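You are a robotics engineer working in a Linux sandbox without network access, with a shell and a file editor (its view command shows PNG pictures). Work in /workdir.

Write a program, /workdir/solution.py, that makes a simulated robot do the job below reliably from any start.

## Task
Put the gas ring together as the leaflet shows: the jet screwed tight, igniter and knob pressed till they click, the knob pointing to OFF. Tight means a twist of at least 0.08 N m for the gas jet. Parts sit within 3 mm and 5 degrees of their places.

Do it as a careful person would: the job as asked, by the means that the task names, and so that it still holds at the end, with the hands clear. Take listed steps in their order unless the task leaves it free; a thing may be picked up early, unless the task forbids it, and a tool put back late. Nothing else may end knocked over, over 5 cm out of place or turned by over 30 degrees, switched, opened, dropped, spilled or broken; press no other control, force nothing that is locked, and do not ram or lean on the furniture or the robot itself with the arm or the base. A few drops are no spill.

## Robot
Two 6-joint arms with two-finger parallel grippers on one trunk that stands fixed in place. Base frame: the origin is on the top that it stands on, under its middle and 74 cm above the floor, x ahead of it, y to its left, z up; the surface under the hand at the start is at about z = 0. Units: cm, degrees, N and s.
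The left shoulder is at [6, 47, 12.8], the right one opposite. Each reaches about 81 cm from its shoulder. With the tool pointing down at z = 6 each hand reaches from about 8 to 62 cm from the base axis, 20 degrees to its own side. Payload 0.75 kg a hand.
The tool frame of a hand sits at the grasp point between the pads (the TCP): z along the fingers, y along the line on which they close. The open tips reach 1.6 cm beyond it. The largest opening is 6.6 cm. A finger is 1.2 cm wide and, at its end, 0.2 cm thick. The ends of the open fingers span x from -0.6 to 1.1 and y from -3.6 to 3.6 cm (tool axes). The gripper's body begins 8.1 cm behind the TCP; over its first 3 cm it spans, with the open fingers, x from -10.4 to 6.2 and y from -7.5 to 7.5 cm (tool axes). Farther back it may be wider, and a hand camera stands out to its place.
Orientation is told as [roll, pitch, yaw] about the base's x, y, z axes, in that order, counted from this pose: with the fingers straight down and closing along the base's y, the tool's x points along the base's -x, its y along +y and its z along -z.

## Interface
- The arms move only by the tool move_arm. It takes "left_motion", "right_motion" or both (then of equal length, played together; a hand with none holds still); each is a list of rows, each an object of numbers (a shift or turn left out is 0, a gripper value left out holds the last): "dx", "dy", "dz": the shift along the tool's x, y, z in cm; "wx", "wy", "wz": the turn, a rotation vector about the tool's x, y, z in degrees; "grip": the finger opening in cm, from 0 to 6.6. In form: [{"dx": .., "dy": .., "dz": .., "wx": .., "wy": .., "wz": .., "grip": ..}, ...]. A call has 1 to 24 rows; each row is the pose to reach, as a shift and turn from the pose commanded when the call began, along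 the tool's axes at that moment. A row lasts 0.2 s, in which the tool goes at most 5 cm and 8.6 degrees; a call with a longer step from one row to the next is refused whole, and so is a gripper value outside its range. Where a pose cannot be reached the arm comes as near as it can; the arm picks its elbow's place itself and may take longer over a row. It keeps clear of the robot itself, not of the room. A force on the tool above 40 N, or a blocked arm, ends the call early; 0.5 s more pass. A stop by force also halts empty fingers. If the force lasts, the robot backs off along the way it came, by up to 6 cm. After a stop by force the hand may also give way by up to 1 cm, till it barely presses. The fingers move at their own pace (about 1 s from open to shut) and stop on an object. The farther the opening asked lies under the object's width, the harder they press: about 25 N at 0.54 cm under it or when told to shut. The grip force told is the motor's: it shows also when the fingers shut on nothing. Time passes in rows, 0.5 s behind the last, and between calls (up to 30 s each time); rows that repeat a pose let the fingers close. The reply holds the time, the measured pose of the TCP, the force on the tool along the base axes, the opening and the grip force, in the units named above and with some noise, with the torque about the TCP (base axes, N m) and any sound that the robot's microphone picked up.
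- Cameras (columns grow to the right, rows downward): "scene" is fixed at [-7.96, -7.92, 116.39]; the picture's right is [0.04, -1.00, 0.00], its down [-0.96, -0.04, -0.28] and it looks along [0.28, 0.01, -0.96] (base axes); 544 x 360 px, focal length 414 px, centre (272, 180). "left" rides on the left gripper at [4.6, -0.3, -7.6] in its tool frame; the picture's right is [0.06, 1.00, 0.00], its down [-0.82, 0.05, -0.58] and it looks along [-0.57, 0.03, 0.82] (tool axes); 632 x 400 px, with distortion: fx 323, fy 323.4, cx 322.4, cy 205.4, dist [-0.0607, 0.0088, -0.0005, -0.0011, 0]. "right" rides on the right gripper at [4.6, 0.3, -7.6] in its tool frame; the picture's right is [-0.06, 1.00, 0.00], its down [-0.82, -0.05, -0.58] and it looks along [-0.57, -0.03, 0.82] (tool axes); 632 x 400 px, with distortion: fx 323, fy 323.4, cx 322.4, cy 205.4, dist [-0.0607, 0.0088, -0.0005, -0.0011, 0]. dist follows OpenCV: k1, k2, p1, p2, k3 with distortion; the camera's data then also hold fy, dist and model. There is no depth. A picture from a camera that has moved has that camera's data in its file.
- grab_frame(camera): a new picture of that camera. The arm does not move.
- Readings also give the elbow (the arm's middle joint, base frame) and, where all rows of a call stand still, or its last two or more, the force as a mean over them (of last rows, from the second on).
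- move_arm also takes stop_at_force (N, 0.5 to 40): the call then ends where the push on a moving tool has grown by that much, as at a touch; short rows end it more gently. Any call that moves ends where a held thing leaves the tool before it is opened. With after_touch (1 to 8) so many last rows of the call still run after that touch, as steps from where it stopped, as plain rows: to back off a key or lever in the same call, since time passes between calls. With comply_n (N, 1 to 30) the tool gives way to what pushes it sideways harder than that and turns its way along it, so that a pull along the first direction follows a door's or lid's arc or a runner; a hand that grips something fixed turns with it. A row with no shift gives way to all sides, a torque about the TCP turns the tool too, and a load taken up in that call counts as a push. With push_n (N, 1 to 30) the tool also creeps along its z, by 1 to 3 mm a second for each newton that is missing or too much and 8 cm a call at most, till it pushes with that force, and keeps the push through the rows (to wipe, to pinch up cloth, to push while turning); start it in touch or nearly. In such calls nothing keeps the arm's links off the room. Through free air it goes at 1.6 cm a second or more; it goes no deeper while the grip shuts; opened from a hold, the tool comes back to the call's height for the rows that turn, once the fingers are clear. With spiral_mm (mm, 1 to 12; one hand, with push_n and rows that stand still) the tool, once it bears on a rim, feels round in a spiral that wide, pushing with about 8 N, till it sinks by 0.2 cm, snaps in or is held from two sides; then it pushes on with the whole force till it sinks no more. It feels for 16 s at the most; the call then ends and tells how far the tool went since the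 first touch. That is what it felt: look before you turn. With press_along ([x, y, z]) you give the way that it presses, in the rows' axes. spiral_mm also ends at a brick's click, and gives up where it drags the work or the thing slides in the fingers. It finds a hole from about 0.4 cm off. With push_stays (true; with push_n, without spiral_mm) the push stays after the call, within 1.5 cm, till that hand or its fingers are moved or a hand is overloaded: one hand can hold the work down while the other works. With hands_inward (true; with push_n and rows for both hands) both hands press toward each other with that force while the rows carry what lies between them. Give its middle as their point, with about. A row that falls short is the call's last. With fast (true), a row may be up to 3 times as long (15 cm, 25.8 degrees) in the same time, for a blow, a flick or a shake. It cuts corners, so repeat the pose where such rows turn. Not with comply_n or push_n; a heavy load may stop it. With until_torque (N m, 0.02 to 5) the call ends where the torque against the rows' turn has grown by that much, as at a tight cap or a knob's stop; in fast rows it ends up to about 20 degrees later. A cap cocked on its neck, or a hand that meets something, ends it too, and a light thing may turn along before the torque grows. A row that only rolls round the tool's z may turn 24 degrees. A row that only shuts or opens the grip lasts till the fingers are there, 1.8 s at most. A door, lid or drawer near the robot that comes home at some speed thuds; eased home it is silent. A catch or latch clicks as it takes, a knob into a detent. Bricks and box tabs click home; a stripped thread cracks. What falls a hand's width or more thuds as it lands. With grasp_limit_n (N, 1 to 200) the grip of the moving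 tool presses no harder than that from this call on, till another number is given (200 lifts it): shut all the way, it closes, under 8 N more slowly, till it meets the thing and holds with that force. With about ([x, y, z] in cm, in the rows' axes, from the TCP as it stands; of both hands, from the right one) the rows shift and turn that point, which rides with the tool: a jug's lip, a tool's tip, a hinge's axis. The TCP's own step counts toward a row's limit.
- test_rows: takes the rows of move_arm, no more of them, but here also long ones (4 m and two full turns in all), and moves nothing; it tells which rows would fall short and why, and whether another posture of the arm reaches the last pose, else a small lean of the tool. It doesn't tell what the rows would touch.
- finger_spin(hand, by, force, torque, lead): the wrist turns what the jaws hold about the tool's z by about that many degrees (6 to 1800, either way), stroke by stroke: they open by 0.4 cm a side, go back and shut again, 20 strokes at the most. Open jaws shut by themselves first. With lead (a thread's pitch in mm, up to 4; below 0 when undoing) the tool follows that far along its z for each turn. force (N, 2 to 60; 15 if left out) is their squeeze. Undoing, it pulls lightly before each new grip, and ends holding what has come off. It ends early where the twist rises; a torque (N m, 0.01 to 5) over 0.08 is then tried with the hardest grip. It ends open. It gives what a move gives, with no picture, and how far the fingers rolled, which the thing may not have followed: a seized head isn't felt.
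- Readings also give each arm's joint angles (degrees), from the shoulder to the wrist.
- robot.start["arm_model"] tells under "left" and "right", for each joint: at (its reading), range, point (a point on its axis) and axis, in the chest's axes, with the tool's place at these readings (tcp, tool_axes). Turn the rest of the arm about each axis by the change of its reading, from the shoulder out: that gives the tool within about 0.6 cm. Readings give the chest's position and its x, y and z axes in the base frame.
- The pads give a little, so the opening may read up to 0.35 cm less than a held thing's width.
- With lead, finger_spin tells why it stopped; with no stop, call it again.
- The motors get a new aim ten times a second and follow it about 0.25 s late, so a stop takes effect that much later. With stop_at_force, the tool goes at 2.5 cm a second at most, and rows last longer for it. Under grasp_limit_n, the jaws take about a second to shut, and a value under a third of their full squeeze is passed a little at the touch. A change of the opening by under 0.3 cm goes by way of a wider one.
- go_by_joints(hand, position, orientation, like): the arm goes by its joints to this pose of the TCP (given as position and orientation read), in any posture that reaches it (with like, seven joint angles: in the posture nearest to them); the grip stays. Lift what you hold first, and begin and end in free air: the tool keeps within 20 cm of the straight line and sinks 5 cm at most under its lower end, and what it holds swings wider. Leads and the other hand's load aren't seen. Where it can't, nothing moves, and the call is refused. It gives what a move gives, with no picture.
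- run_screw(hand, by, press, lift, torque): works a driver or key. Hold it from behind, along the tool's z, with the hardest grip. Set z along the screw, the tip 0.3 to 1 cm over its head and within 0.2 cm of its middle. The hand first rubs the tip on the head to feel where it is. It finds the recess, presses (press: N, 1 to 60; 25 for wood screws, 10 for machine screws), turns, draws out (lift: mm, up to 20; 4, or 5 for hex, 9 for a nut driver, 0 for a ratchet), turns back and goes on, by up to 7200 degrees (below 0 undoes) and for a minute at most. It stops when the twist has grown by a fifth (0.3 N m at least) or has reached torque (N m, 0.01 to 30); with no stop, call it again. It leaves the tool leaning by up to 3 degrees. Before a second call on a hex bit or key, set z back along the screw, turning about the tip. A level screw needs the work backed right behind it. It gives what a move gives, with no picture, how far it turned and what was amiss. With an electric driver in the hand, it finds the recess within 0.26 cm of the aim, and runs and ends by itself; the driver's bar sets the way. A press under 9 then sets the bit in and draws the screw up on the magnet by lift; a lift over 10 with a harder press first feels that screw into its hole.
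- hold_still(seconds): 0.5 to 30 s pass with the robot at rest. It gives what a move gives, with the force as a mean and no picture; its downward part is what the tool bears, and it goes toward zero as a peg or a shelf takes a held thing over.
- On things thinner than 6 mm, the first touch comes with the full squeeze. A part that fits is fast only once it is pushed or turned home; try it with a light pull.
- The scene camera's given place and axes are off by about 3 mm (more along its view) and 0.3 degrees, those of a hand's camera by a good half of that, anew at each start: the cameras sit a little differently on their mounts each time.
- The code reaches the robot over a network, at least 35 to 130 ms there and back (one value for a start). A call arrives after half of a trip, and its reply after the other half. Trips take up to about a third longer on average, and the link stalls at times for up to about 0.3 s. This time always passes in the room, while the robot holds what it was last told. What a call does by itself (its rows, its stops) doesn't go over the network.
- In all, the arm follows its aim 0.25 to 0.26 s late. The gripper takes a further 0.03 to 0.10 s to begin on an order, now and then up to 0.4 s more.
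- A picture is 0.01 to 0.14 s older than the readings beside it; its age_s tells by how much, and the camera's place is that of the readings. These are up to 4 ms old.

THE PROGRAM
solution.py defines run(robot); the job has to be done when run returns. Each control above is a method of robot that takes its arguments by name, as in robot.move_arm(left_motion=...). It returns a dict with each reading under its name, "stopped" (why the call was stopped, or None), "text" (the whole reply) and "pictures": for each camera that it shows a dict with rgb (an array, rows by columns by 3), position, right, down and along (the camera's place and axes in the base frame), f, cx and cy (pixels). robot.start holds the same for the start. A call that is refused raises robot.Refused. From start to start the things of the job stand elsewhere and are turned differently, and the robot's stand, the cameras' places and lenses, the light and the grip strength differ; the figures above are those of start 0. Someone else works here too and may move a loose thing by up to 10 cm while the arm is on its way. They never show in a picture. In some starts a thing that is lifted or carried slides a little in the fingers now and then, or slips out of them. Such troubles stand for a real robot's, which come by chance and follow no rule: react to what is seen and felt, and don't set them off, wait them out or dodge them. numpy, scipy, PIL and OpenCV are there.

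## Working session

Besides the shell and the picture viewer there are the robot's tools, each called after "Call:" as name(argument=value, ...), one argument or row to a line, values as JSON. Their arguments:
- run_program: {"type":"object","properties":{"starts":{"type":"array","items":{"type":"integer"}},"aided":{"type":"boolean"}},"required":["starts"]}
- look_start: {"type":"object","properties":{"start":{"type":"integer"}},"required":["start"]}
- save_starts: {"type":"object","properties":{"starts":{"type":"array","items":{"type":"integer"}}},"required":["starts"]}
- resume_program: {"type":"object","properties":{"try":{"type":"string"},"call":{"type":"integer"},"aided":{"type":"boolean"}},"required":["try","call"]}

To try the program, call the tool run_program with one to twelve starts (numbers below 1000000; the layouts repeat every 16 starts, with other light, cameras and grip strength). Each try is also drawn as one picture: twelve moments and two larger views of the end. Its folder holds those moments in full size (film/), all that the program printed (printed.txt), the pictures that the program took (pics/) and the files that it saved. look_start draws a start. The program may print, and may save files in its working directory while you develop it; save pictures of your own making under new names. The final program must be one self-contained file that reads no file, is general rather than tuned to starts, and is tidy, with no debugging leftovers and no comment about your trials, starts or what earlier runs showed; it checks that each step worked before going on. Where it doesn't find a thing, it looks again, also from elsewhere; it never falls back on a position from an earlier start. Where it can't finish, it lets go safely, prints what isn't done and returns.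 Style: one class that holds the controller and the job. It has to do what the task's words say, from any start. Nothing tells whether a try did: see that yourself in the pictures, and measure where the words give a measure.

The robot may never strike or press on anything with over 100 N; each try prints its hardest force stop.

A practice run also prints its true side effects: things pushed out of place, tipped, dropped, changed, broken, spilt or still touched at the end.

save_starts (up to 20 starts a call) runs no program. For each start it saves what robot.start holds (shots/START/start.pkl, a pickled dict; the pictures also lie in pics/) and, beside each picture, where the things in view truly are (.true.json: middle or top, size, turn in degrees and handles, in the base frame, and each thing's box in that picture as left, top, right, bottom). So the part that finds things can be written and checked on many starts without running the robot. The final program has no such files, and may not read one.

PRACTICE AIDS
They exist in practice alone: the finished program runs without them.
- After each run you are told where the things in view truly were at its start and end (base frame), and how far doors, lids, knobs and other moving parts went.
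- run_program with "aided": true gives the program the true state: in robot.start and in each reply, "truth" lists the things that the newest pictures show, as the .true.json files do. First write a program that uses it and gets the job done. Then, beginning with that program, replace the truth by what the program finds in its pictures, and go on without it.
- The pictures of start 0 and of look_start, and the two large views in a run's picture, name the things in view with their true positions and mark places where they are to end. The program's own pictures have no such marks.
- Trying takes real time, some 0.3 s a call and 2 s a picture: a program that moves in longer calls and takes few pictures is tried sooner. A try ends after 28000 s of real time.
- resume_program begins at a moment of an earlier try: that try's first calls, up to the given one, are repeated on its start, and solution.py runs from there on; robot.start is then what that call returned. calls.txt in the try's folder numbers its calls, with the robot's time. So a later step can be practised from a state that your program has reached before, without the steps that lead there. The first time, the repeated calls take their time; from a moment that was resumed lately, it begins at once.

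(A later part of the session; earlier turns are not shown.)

View /workdir/v/sc0.png

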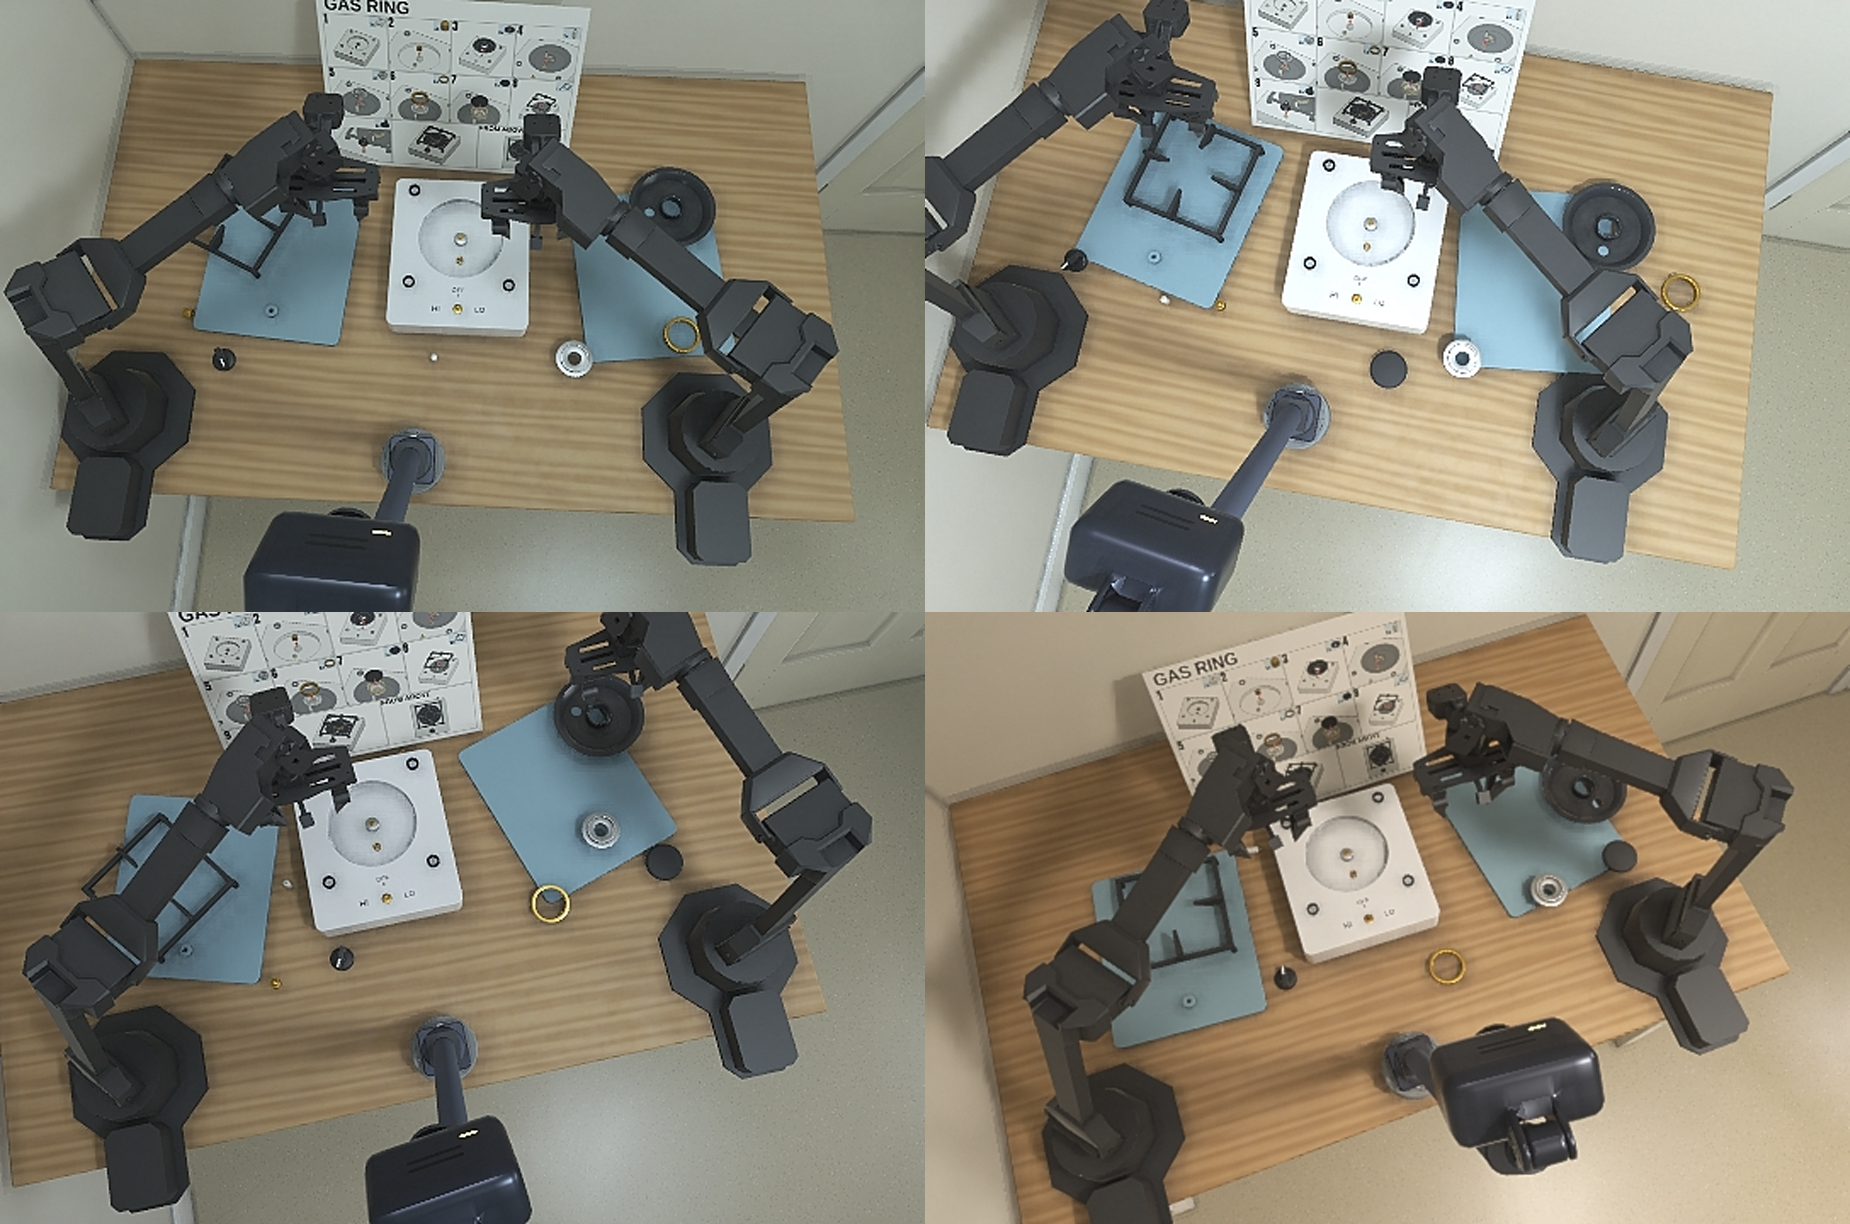

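View /workdir/v/sc1.png

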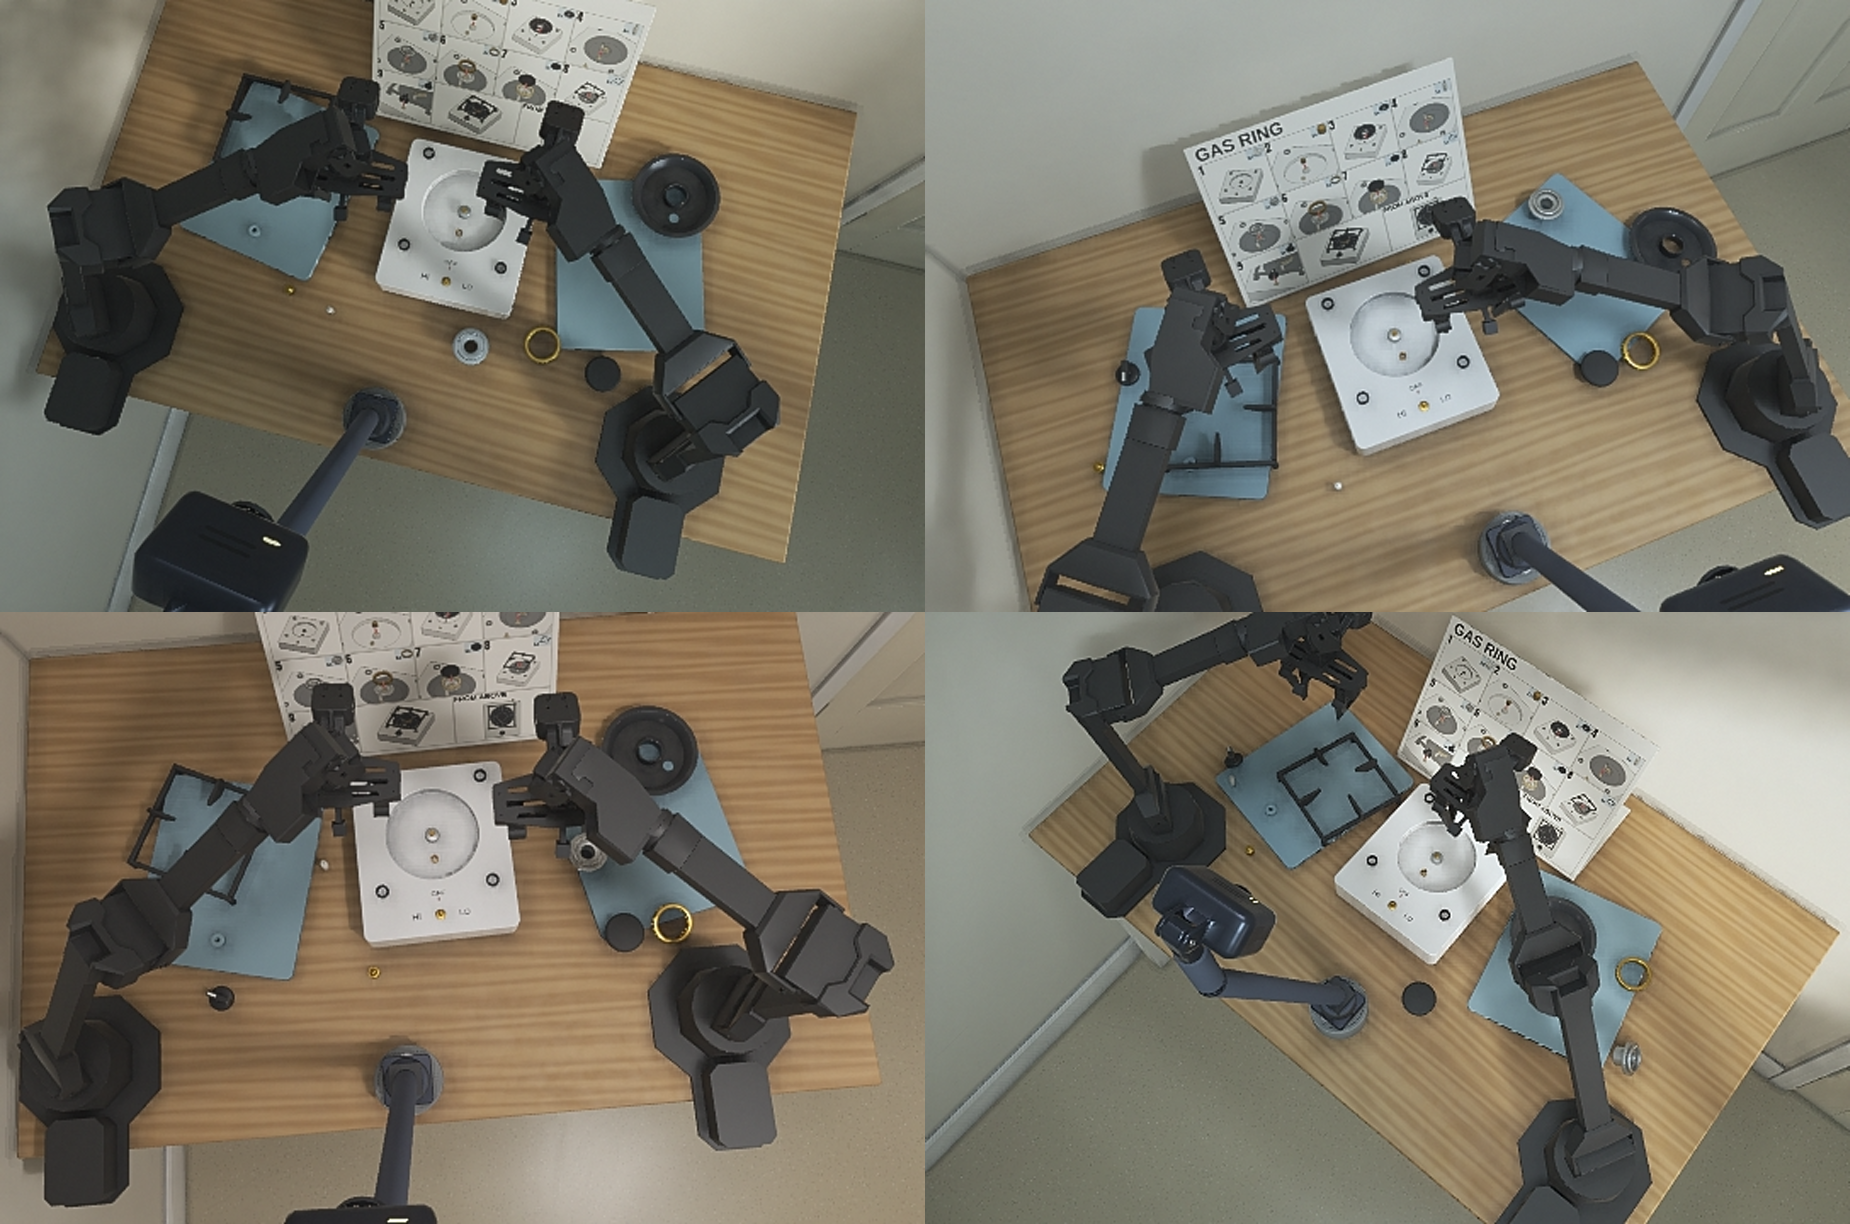

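View /workdir/v/sc2.png

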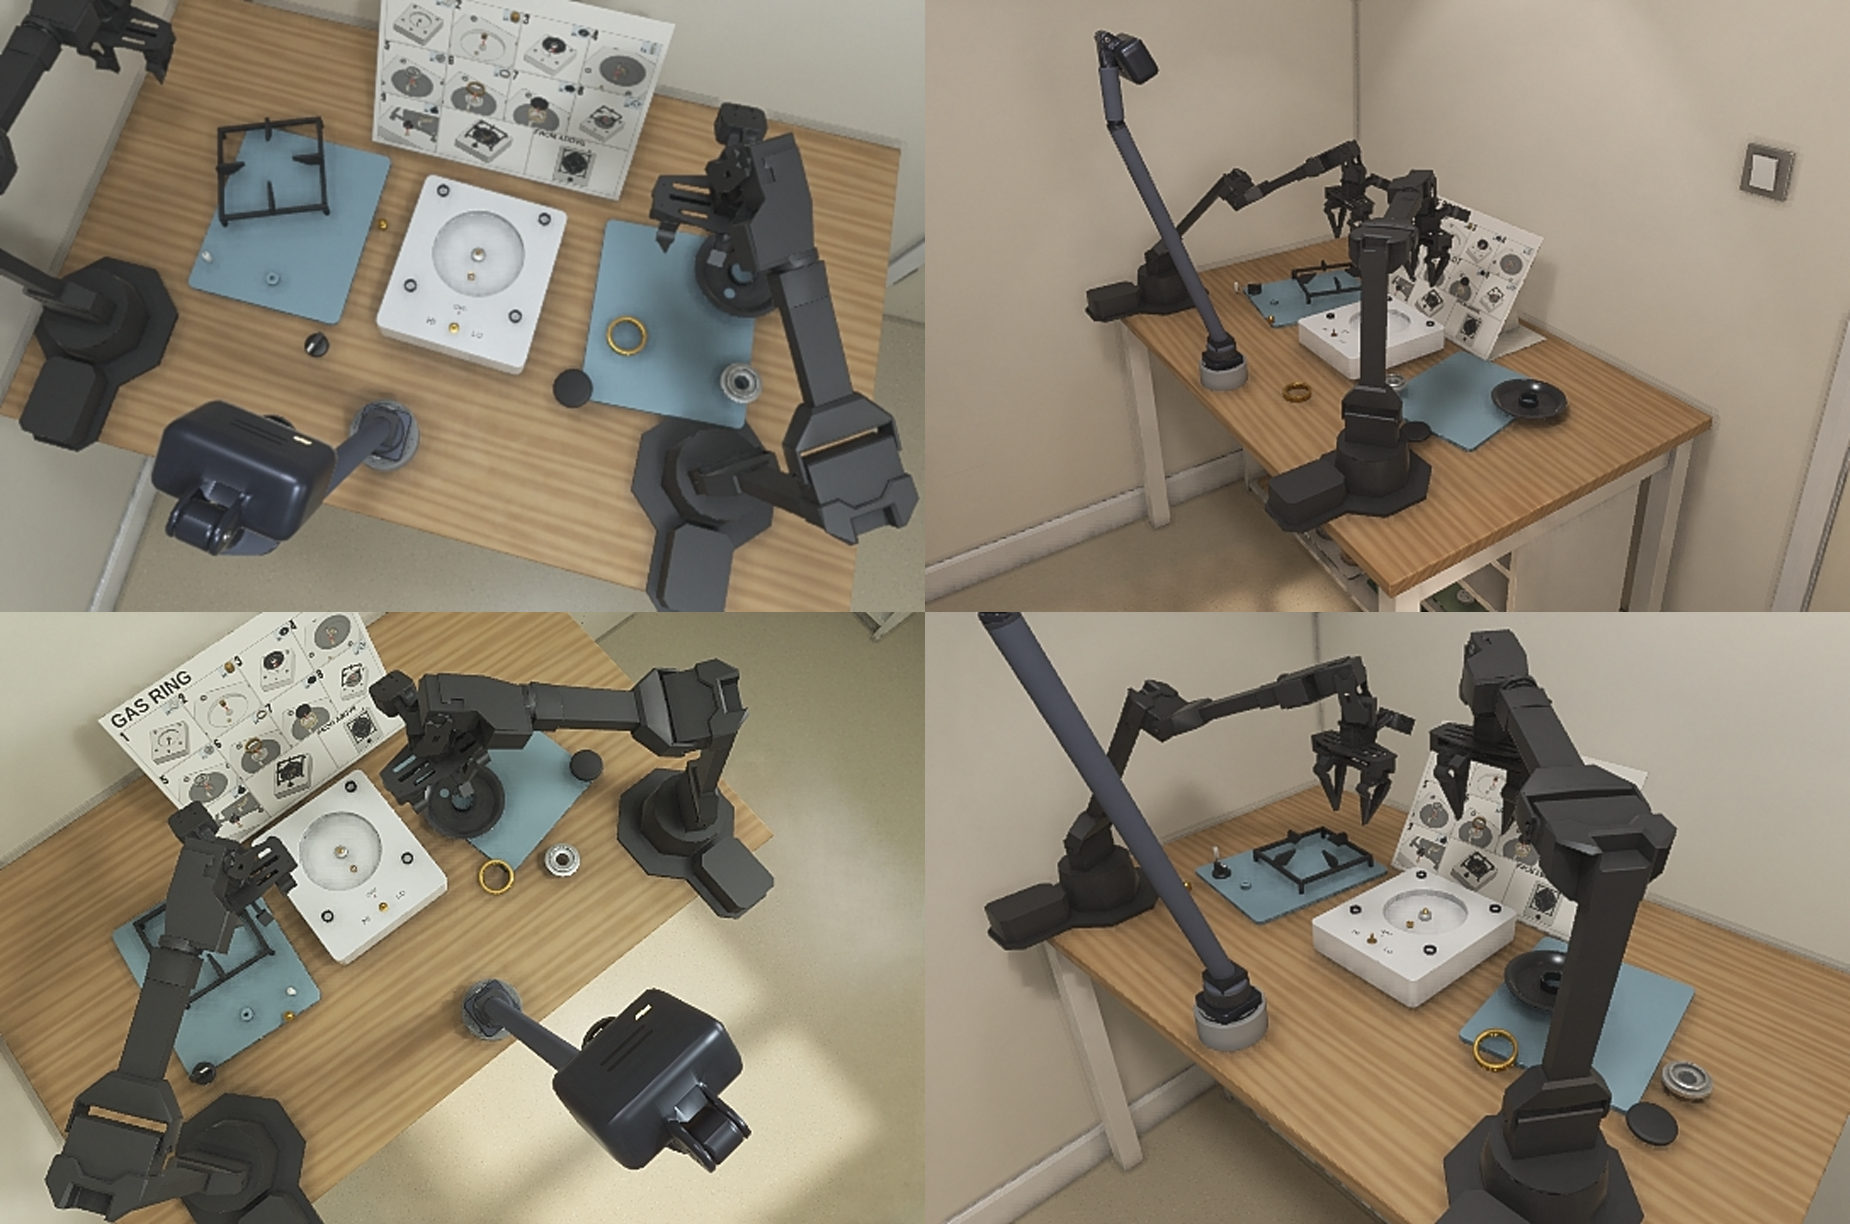

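View /workdir/v/sc3.png

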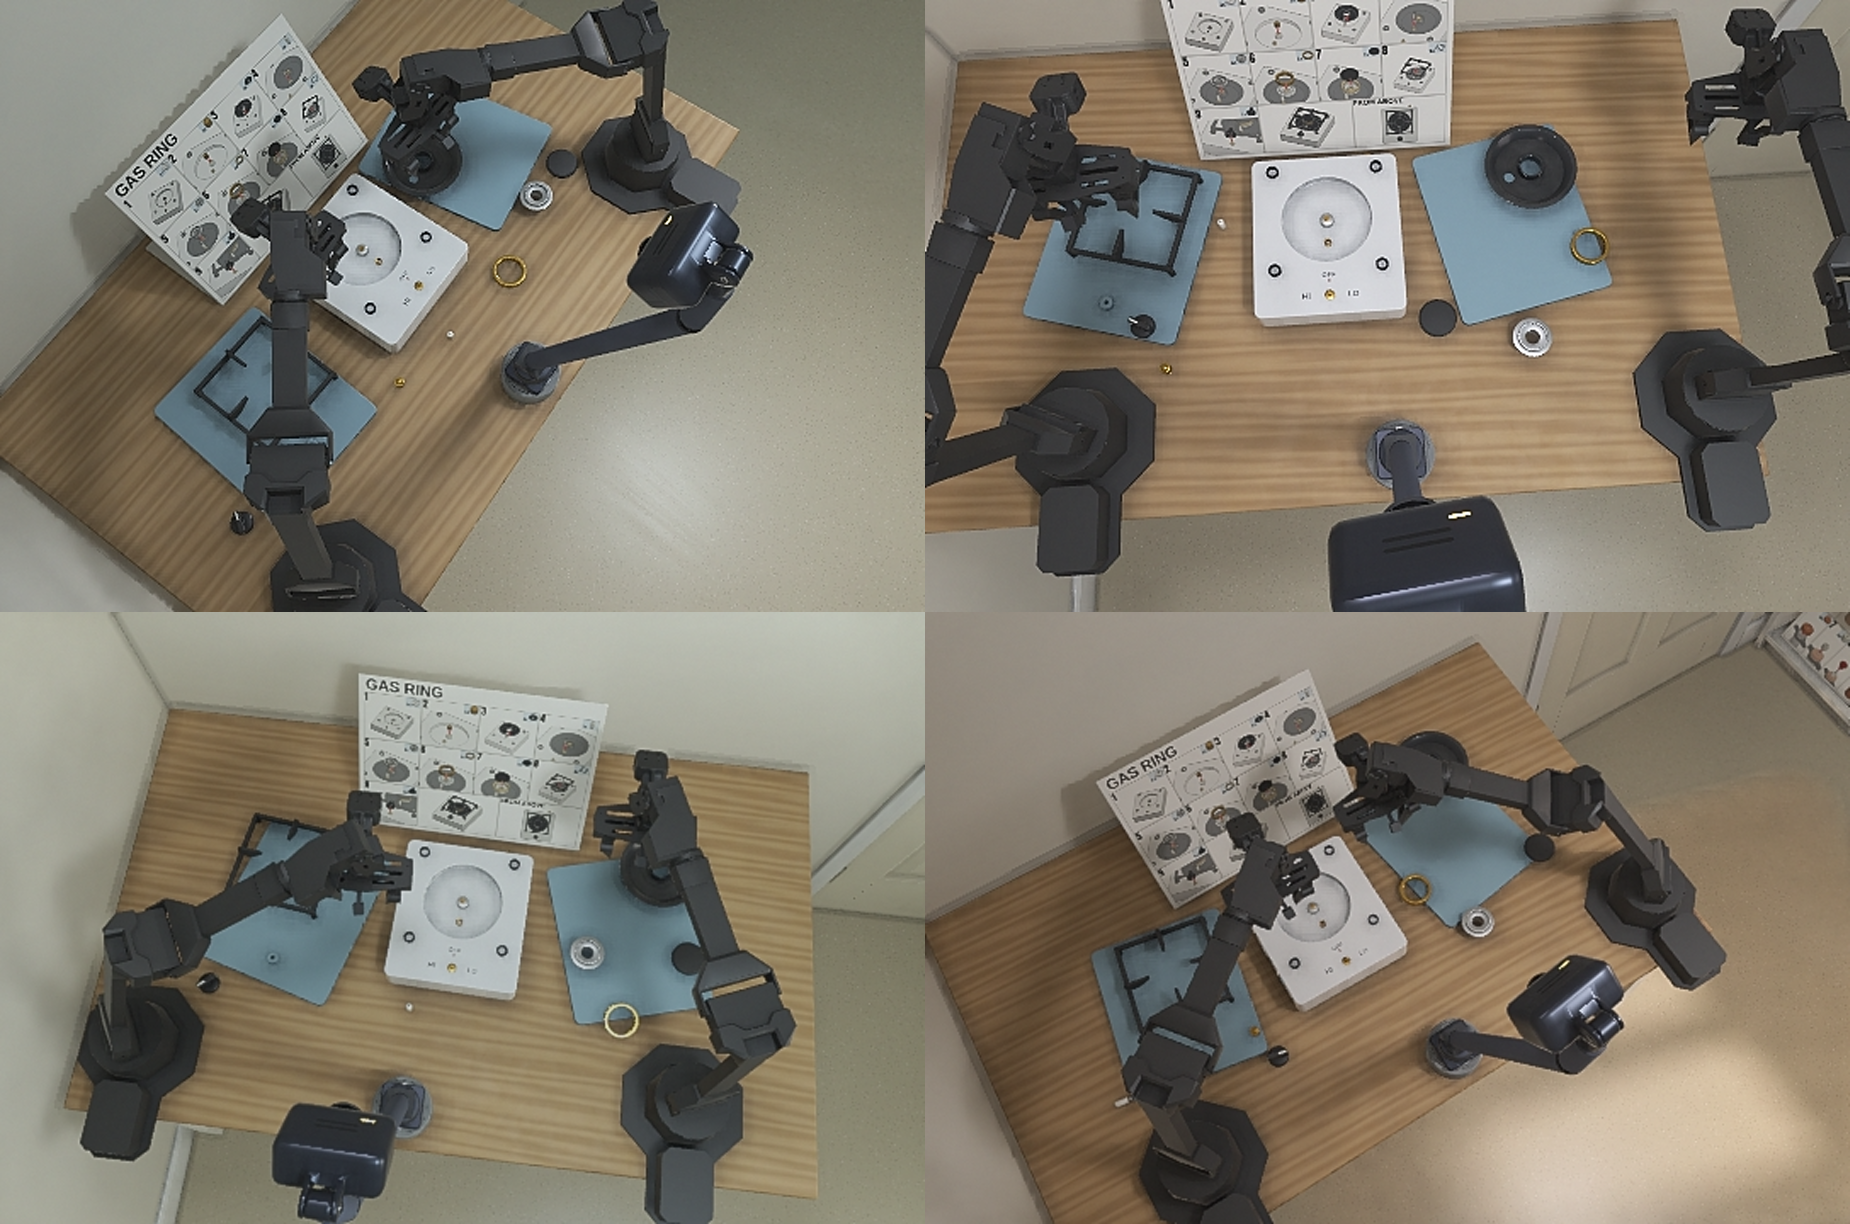

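```bash
cd /workdir; cat > lib0.py <<'E'
import numpy as np, time, pickle
from scipy.spatial.transform import Rotation as Rot
R0=np.diag([-1.,1,-1])
def ori2R(o): return Rot.from_euler('xyz',o,degrees=True).as_matrix()@R0
def R2ori(R): return Rot.from_matrix(R@R0.T).as_euler('xyz',degrees=True)
class B:
    def __init__(s,robot):
        s.r=robot; s.last=robot.start; s.log=[]
    def pose(s,h): return np.array(s.last[h+'_position'],float),ori2R(s.last[h+'_orientation'])
    def rows(s,h,p,R,step=4.,ang=8.,grip=None):
        p0,Rm=s.pose(h)
        d=Rm.T@(np.array(p,float)-p0); w=Rot.from_matrix(Rm.T@R).as_rotvec(degrees=True)
        n=int(max(1,np.ceil(np.linalg.norm(d)/step),np.ceil(np.linalg.norm(w)/ang)))
        n=min(n,24)
        rows=[]
        for i in range(1,n+1):
            f=i/n
            r=dict(zip(('dx','dy','dz','wx','wy','wz'),map(float,np.r_[d*f,w*f])))
            if grip is not None: r['grip']=grip
            rows.append(r)
        return rows
    def go(s,h,p,o,grip=None,step=4.,**k):
        R=ori2R(o) if np.ndim(o)==1 else o
        s.last=s.r.move_arm(**{h+'_motion':s.rows(h,p,R,step=step,grip=grip)},**k)
        s.show(h,p)
        return s.last
    def show(s,h,p=None):
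        l=s.last
        print(h,'t',l['time_s'],'->',None if p is None else np.round(p,2),'at',l[h+'_position'],l[h+'_orientation'],'F',l[h+'_contact_force'],'w',l[h+'_width'],l[h+'_grip_force'],l['stopped'],list(l.get('pictures',{})))
E
cat > solution.py <<'E'
import sys,os
print(os.getcwd(), os.listdir('.'))
sys.path.insert(0,'/workdir')
from lib0 import *
def run(robot):
    b=B(robot)
    print([a for a in dir(robot) if not a.startswith('__')])
    print(robot.start.get('truth'))
    b.go('right',[28,-35,26],[0,0,0])
    print(b.last['text']); print(b.last.keys())
    for p in ([38,8,30],[38,-4,30],[38,-15,30],[40,-15,22],[40,-4,22],[40,8,22]):
        b.go('left',p,[0,-35,0])
        t=time.time(); r=robot.grab_frame(camera='left'); print(time.time()-t)
    print(r['text'],r.keys(), r.get('truth'))
E
```

```text
(no output)
```

Call:
run_program(
  starts=[0],
  aided=true,
)

```text
start 0: the program ran to its end; ended at 10 s after 13 calls; force stops 0; side effects: none; picture: runs/002_start0/film.png
truly, at the start (base frame, cm): gas ring base middle [35.0, -6.0, 3.8], turned -90.0 degrees; drip bowl middle [45.4, -42.7, 1.9], turned -170.0 degrees; burner body middle [17.5, -25.4, 1.7], turned -56.0 degrees; flame crown middle [22.4, -43.5, 1.7], turned -23.0 degrees; burner cover middle [25.0, -54.6, 0.9], turned -160.0 degrees; pan support middle [41.1, 32.6, 2.9], turned 155.0 degrees; gas jet middle [23.1, 39.9, 0.8], turned 174.0 degrees; control knob middle [15.4, 32.8, 1.2], turned 121.0 degrees; blue board middle [34.4, 25.1, 1.0], turned -95.0 degrees; blue board middle [33.6, -38.7, 0.5], turned -84.0 degrees; leaflet middle [61.6, -3.4, 13.3], turned -92.0 degrees
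truly, at the end (base frame, cm): gas ring base middle [35.0, -6.0, 3.8], turned -90.0 degrees; drip bowl middle [45.4, -42.7, 1.9], turned -170.0 degrees; burner body middle [17.5, -25.4, 1.7], turned -56.0 degrees; flame crown middle [22.4, -43.5, 1.7], turned -23.0 degrees; burner cover middle [25.0, -54.6, 0.9], turned -160.0 degrees; pan support middle [41.1, 32.6, 2.9], turned 155.0 degrees; gas jet middle [23.1, 39.9, 0.8], turned 174.0 degrees; control knob middle [15.4, 32.8, 1.2], turned 121.0 degrees; blue board middle [33.6, -38.7, 0.5], turned -84.0 degrees; leaflet middle [61.6, -3.4, 13.3], turned -92.0 degrees; blue board middle [34.4, 25.1, 1.0], turned -95.0 degrees
tion', 'right_contact_force', 'right_wrist_torque', 'right_width', 'right_grip_force', 'right_joint angles', 'right_elbow', "right joints allow a turn about the tool's z of", 'chest position', 'chest axes', 'truth', 'pictures'])
left t 3.2 -> [38  8 30] at [37.66, 8.19, 30.03] [0.2, -34.3, 0.1] F [-1.5, 4.2, -0.9] w 6.58 0.0 None []
1.0811657905578613
left t 4.8 -> [38 -4 30] at [38.19, 0.99, 30.43] [-1.0, -35.7, 0.4] F [-0.7, 1.6, -0.1] w 6.58 0.1 None []
1.081648588180542
left t 5.7 -> [ 38 -15  30] at [38.17, 0.97, 30.16] [-0.5, -35.5, 0.3] F [-2.0, 3.1, -1.3] w 6.58 0.0 None []
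1.096982717514038
left t 6.7 -> [ 40 -15  22] at [38.16, 0.81, 29.93] [-0.3, -35.5, 0.1] F [-0.8, 2.4, -0.5] w 6.58 0.1 None []
0.8728921413421631
left t 8.0 -> [40 -4 22] at [38.89, -1.14, 26.44] [-0.3, -35.5, 0.3] F [0.2, -0.8, 1.0] w 6.58 0.0 None []
0.9352085590362549
left t 9.6 -> [40  8 22] at [39.92, 7.69, 20.8] [1.2, -34.2, -0.6] F [2.5, -3.9, 0.2] w 6.58 0.0 None []
1.026336669921875
taken dict_keys(['stopped', 'text', 'taken', 'truth', 'pictures']) [{'name': 'gas ring base', 'centre': [35.0, -6.0, 3.8], 'size': [23.0, 27.6, 7.5], 'yaw': -90.0, 'tilt': 0, 'foot_top_z': [0.0, 7.5]}, {'name': 'drip bowl', 'centre': [45.4, -42.7, 1.9], 'size': [15.2, 15.2, 1.7], 'yaw': -170.0, 'tilt': 0, 'foot_top_z': [1.0, 2.7]}, {'name': 'burner body', 'centre': [17.5, -25.4, 1.7], 'size': [6.0, 6.0, 3.4], 'yaw': -56.0, 'tilt': 0, 'foot_top_z': [0.0, 3.4]}, {'name': 'flame crown', 'centre': [22.4, -43.5, 1.7], 'size': [6.0, 6.0, 1.3], 'yaw': -23.0, 'tilt': 0, 'foot_top_z': [1.0, 2.3]}, {'name': 'burner cover', 'centre': [25.0, -54.6, 0.9], 'size': [6.0, 6.0, 1.4], 'yaw': -160.0, 'tilt': 5, 'foot_top_z': [-0.1, 1.9]}, {'name': 'pan support', 'centre': [41.1, 32.6, 2.9], 'size': [17.5, 17.5, 4.7], 'yaw': 155.0, 'tilt': 3, 'foot_top_z': [0.0, 5.7]}, {'name': 'gas jet', 'centre': [23.1, 39.9, 0.8], 'size': [1.7, 1.7, 1.7], 'yaw': 174.0, 'tilt': 89, 'foot_top_z': [-0.4, 2.0]}, {'name': 'control knob', 'centre': [15.4, 32.8, 1.2], 'size': [3.8, 3.8, 2.4], 'yaw': 121.0, 'tilt': 0, 'foot_top_z': [0.0, 2.4]}, {'name': 'blue board', 'centre': [33.6, -38.7, 0.5], 'size': [25.0, 30.0, 1.0], 'yaw': -84.0, 'tilt': 0, 'foot_top_z': [0.0, 1.0]}, {'name': 'leaflet', 'centre': [61.6, -3.4, 13.3], 'size': [42.0, 19.3, 26.5], 'yaw': -92.0, 'tilt': 0, 'foot_top_z': [0.0, 26.5]}, {'name': 'blue board',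 'centre': [34.4, 25.1, 1.0], 'size': [25.0, 30.0, 2.0], 'yaw': -95.0, 'tilt': 0, 'foot_top_z': [0.0, 2.0]}]
```

```bash
cd /workdir; ls -R runs/002_start0; cut -c1-600 runs/002_start0/printed.txt | head -50; cut -c1-300 runs/002_start0/calls.txt
```

```text
runs/002_start0:
calls.txt
film
film.png
pics
printed.txt
solution.py

runs/002_start0/film:
00_0s.png
01_0s.png
02_0s.png
03_6s.png
04_6s.png
05_6s.png
06_6s.png
07_6s.png
08_6s.png
09_10s.png
10_10s.png
11_10s.png

runs/002_start0/pics:
000_left.json
000_left.png
000_right.json
000_right.png
000_scene.json
000_scene.png
003_left.json
003_left.png
005_left.json
005_left.png
008_left.json
008_left.png
010_left.json
010_left.png
012_left.json
012_left.png
014_left.json
014_left.png
/workdir/runs/002_start0 ['.link', 'solution.py', 'printed.txt', 'pics']
['Refused', '_answer', '_n', 'start']
[{'name': 'gas ring base', 'centre': [35.0, -6.0, 3.8], 'size': [23.0, 27.6, 7.5], 'yaw': -90.0, 'tilt': 0, 'foot_top_z': [0.0, 7.5]}, {'name': 'drip bowl', 'centre': [45.4, -42.7, 1.9], 'size': [15.2, 15.2, 1.7], 'yaw': -170.0, 'tilt': 0, 'foot_top_z': [1.0, 2.7]}, {'name': 'burner body', 'centre': [17.5, -25.4, 1.7], 'size': [6.0, 6.0, 3.4], 'yaw': -56.0, 'tilt': 0, 'foot_top_z': [0.0, 3.4]}, {'name': 'flame crown', 'centre': [22.4, -43.5, 1.7], 'size': [6.0, 6.0, 1.3], 'yaw': -23.0, 'tilt': 0, 'foot_top_z': [1.0, 2.3]}, {'name': 'burner cover', 'centre': [25.0, -54.6, 0.9], 'size': [6.0, 6.
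right t 1.6 -> [ 28 -35  26] at [28.12, -34.73, 26.07] [0.4, -0.2, 0.0] F [1.5, 1.1, 1.3] w 6.59 0.1 None []
time_s: 1.6
left_position: [33.05, 12.15, 23.83]
left_orientation: [0.7, 0.6, -0.3]
left_contact_force: [-0.1, 0.6, -0.6]
left_wrist_torque: [0.0, -0.02, -0.01]
left_width: 6.58
left_grip_force: 0.1
left_joint angles: [52.1, 17.6, 0.0, 64.3, 0.1, 99.0, 51.8]
left_elbow: [14.94, 35.32, 39.46]
right_position: [28.12, -34.73, 26.07]
right_orientation: [0.4, -0.2, 0.0]
right_contact_force: [1.5, 1.1, 1.3]
right_wrist_torque: [0.07, -0.04, 0.02]
right_width: 6.59
right_grip_force: 0.1
right_joint angles: [28.8, -20.0, 0.0, 104.3, 0.3, 95.4, 28.8]
right_elbow: [1.96, -49.54, 42.97]
right joints allow a turn about the tool's z of: [140.0, -200.0]
chest position: [0.02, -0.0, 12.8]
chest axes: [[1.0, 0.0, 0.0], [0.0, 1.0, 0.0], [0.0, 0.0, 1.0]]
dict_keys(['stopped', 'text', 'time_s', 'left_position', 'left_orientation', 'left_contact_force', 'left_wrist_torque', 'left_width', 'left_grip_force', 'left_joint angles', 'left_elbow', 'right_position', 'right_orientation', 'right_contact_force', 'right_wrist_torque', 'right_width', 'right_grip_force', 'right_joint angles', 'right_elbow', "right joints allow a turn about the tool's z of", 'chest position', 'chest axes', 'truth', 'pictures'])
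left t 3.2 -> [38  8 30] at [37.66, 8.19, 30.03] [0.2, -34.3, 0.1] F [-1.5, 4.2, -0.9] w 6.58 0.0 None []
1.0811657905578613
left t 4.8 -> [38 -4 30] at [38.19, 0.99, 30.43] [-1.0, -35.7, 0.4] F [-0.7, 1.6, -0.1] w 6.58 0.1 None []
1.081648588180542
left t 5.7 -> [ 38 -15  30] at [38.17, 0.97, 30.16] [-0.5, -35.5, 0.3] F [-2.0, 3.1, -1.3] w 6.58 0.0 None []
1.096982717514038
left t 6.7 -> [ 40 -15  22] at [38.16, 0.81, 29.93] [-0.3, -35.5, 0.1] F [-0.8, 2.4, -0.5] w 6.58 0.1 None []
0.8728921413421631
left t 8.0 -> [40 -4 22] at [38.89, -1.14, 26.44] [-0.3, -35.5, 0.3] F [0.2, -0.8, 1.0] w 6.58 0.0 None []
0.9352085590362549
left t 9.6 -> [40  8 22] at [39.92, 7.69, 20.8] [1.2, -34.2, -0.6] F [2.5, -3.9, 0.2] w 6.58 0.0 None []
1.026336669921875
taken dict_keys(['stopped', 'text', 'taken', 'truth', 'pictures']) [{'name': 'gas ring base', 'centre': [35.0, -6.0, 3.8], 'size': [23.0, 27.6, 7.5], 'yaw': -90.0, 'tilt': 0, 'foot_top_z': [0.0, 7.5]}, {'name': 'drip bowl', 'centre': [45.4, -42.7, 1.9], 'size': [15.2, 15.2, 1.7], 'yaw': -170.0, 'tilt': 0, 'foot_top_z': [1.0, 2.7]}, {'name': 'burner body', 'centre': [17.5, -25.4, 1.7], 'size': [6.0, 6.0, 3.4], 'yaw': -56.0, 'tilt': 0, 'foot_top_z': [0.0, 3.4]}, {'name': 'flame crown', 'centre': [22.4, -43.5, 1.7], 'size': [6.0, 6.0, 1.3], 'yaw': -23.0, 'tilt': 0, 'foot_top_z': [1.0, 2.3]}, {'na
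1 1.6 s move_arm
2 3.2 s move_arm
3 3.3 s grab_frame
4 4.8 s move_arm
5 4.9 s grab_frame
6 5.7 s move_arm
7 5.8 s grab_frame
8 6.7 s move_arm
9 6.8 s grab_frame
10 8.0 s move_arm
11 8.1 s grab_frame
12 9.6 s move_arm
13 9.7 s grab_frame
```

View /workdir/runs/002_start0/film.png

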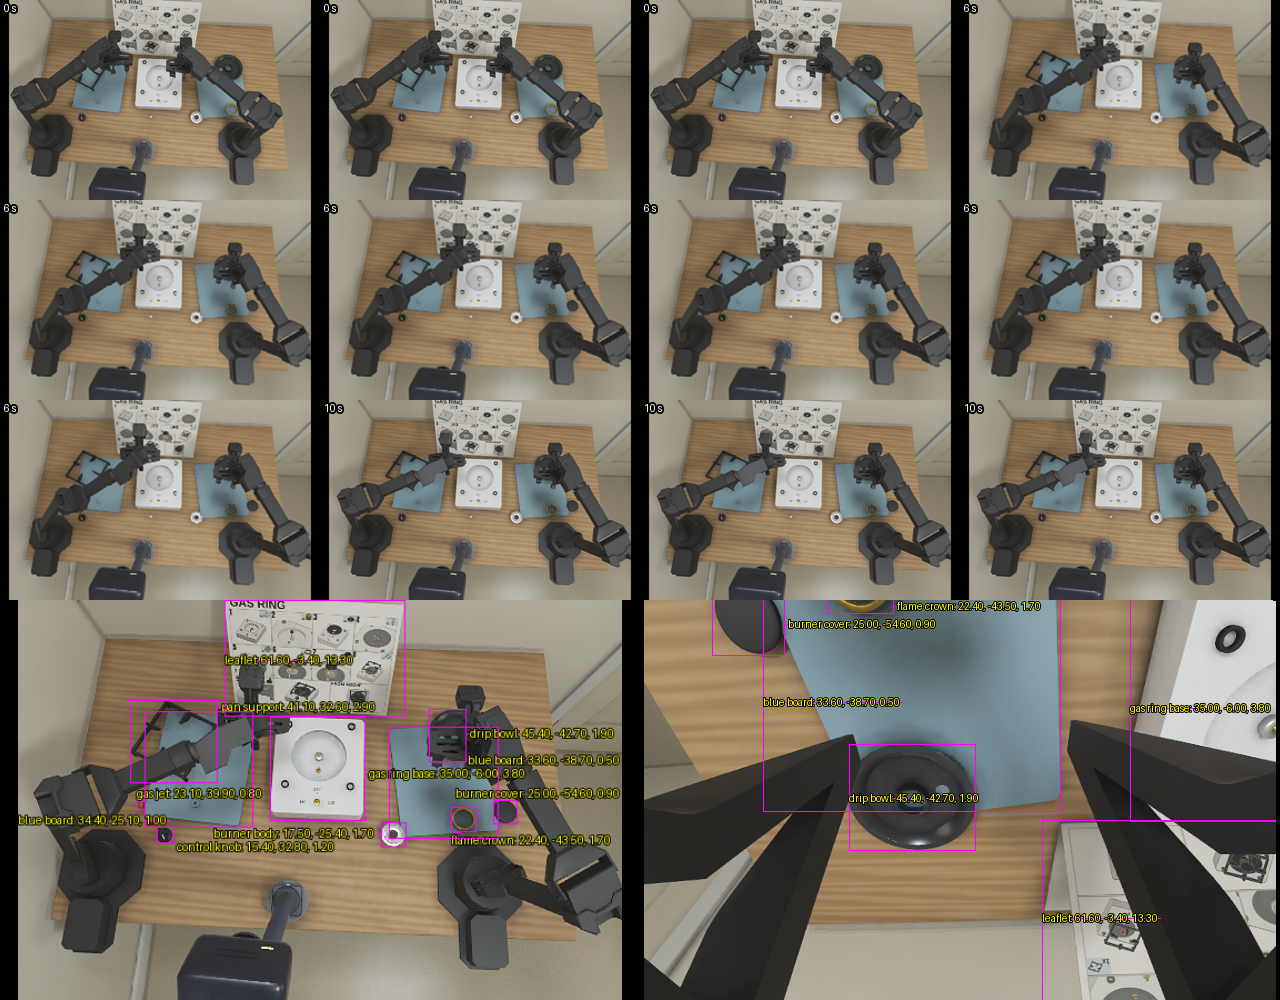

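```bash
cd /workdir; python3 - <<'E'
import cv2,numpy as np
ims=[cv2.resize(cv2.imread(f'runs/002_start0/pics/{n}_left.png')[::-1,::-1],None,fx=1.5,fy=1.5,interpolation=cv2.INTER_CUBIC) for n in ('003','005','012','014')]
cv2.imwrite(f'v/a.png',np.vstack([np.hstack(ims[:2]),np.hstack(ims[2:])]))
E
```

```text
(no output)
```

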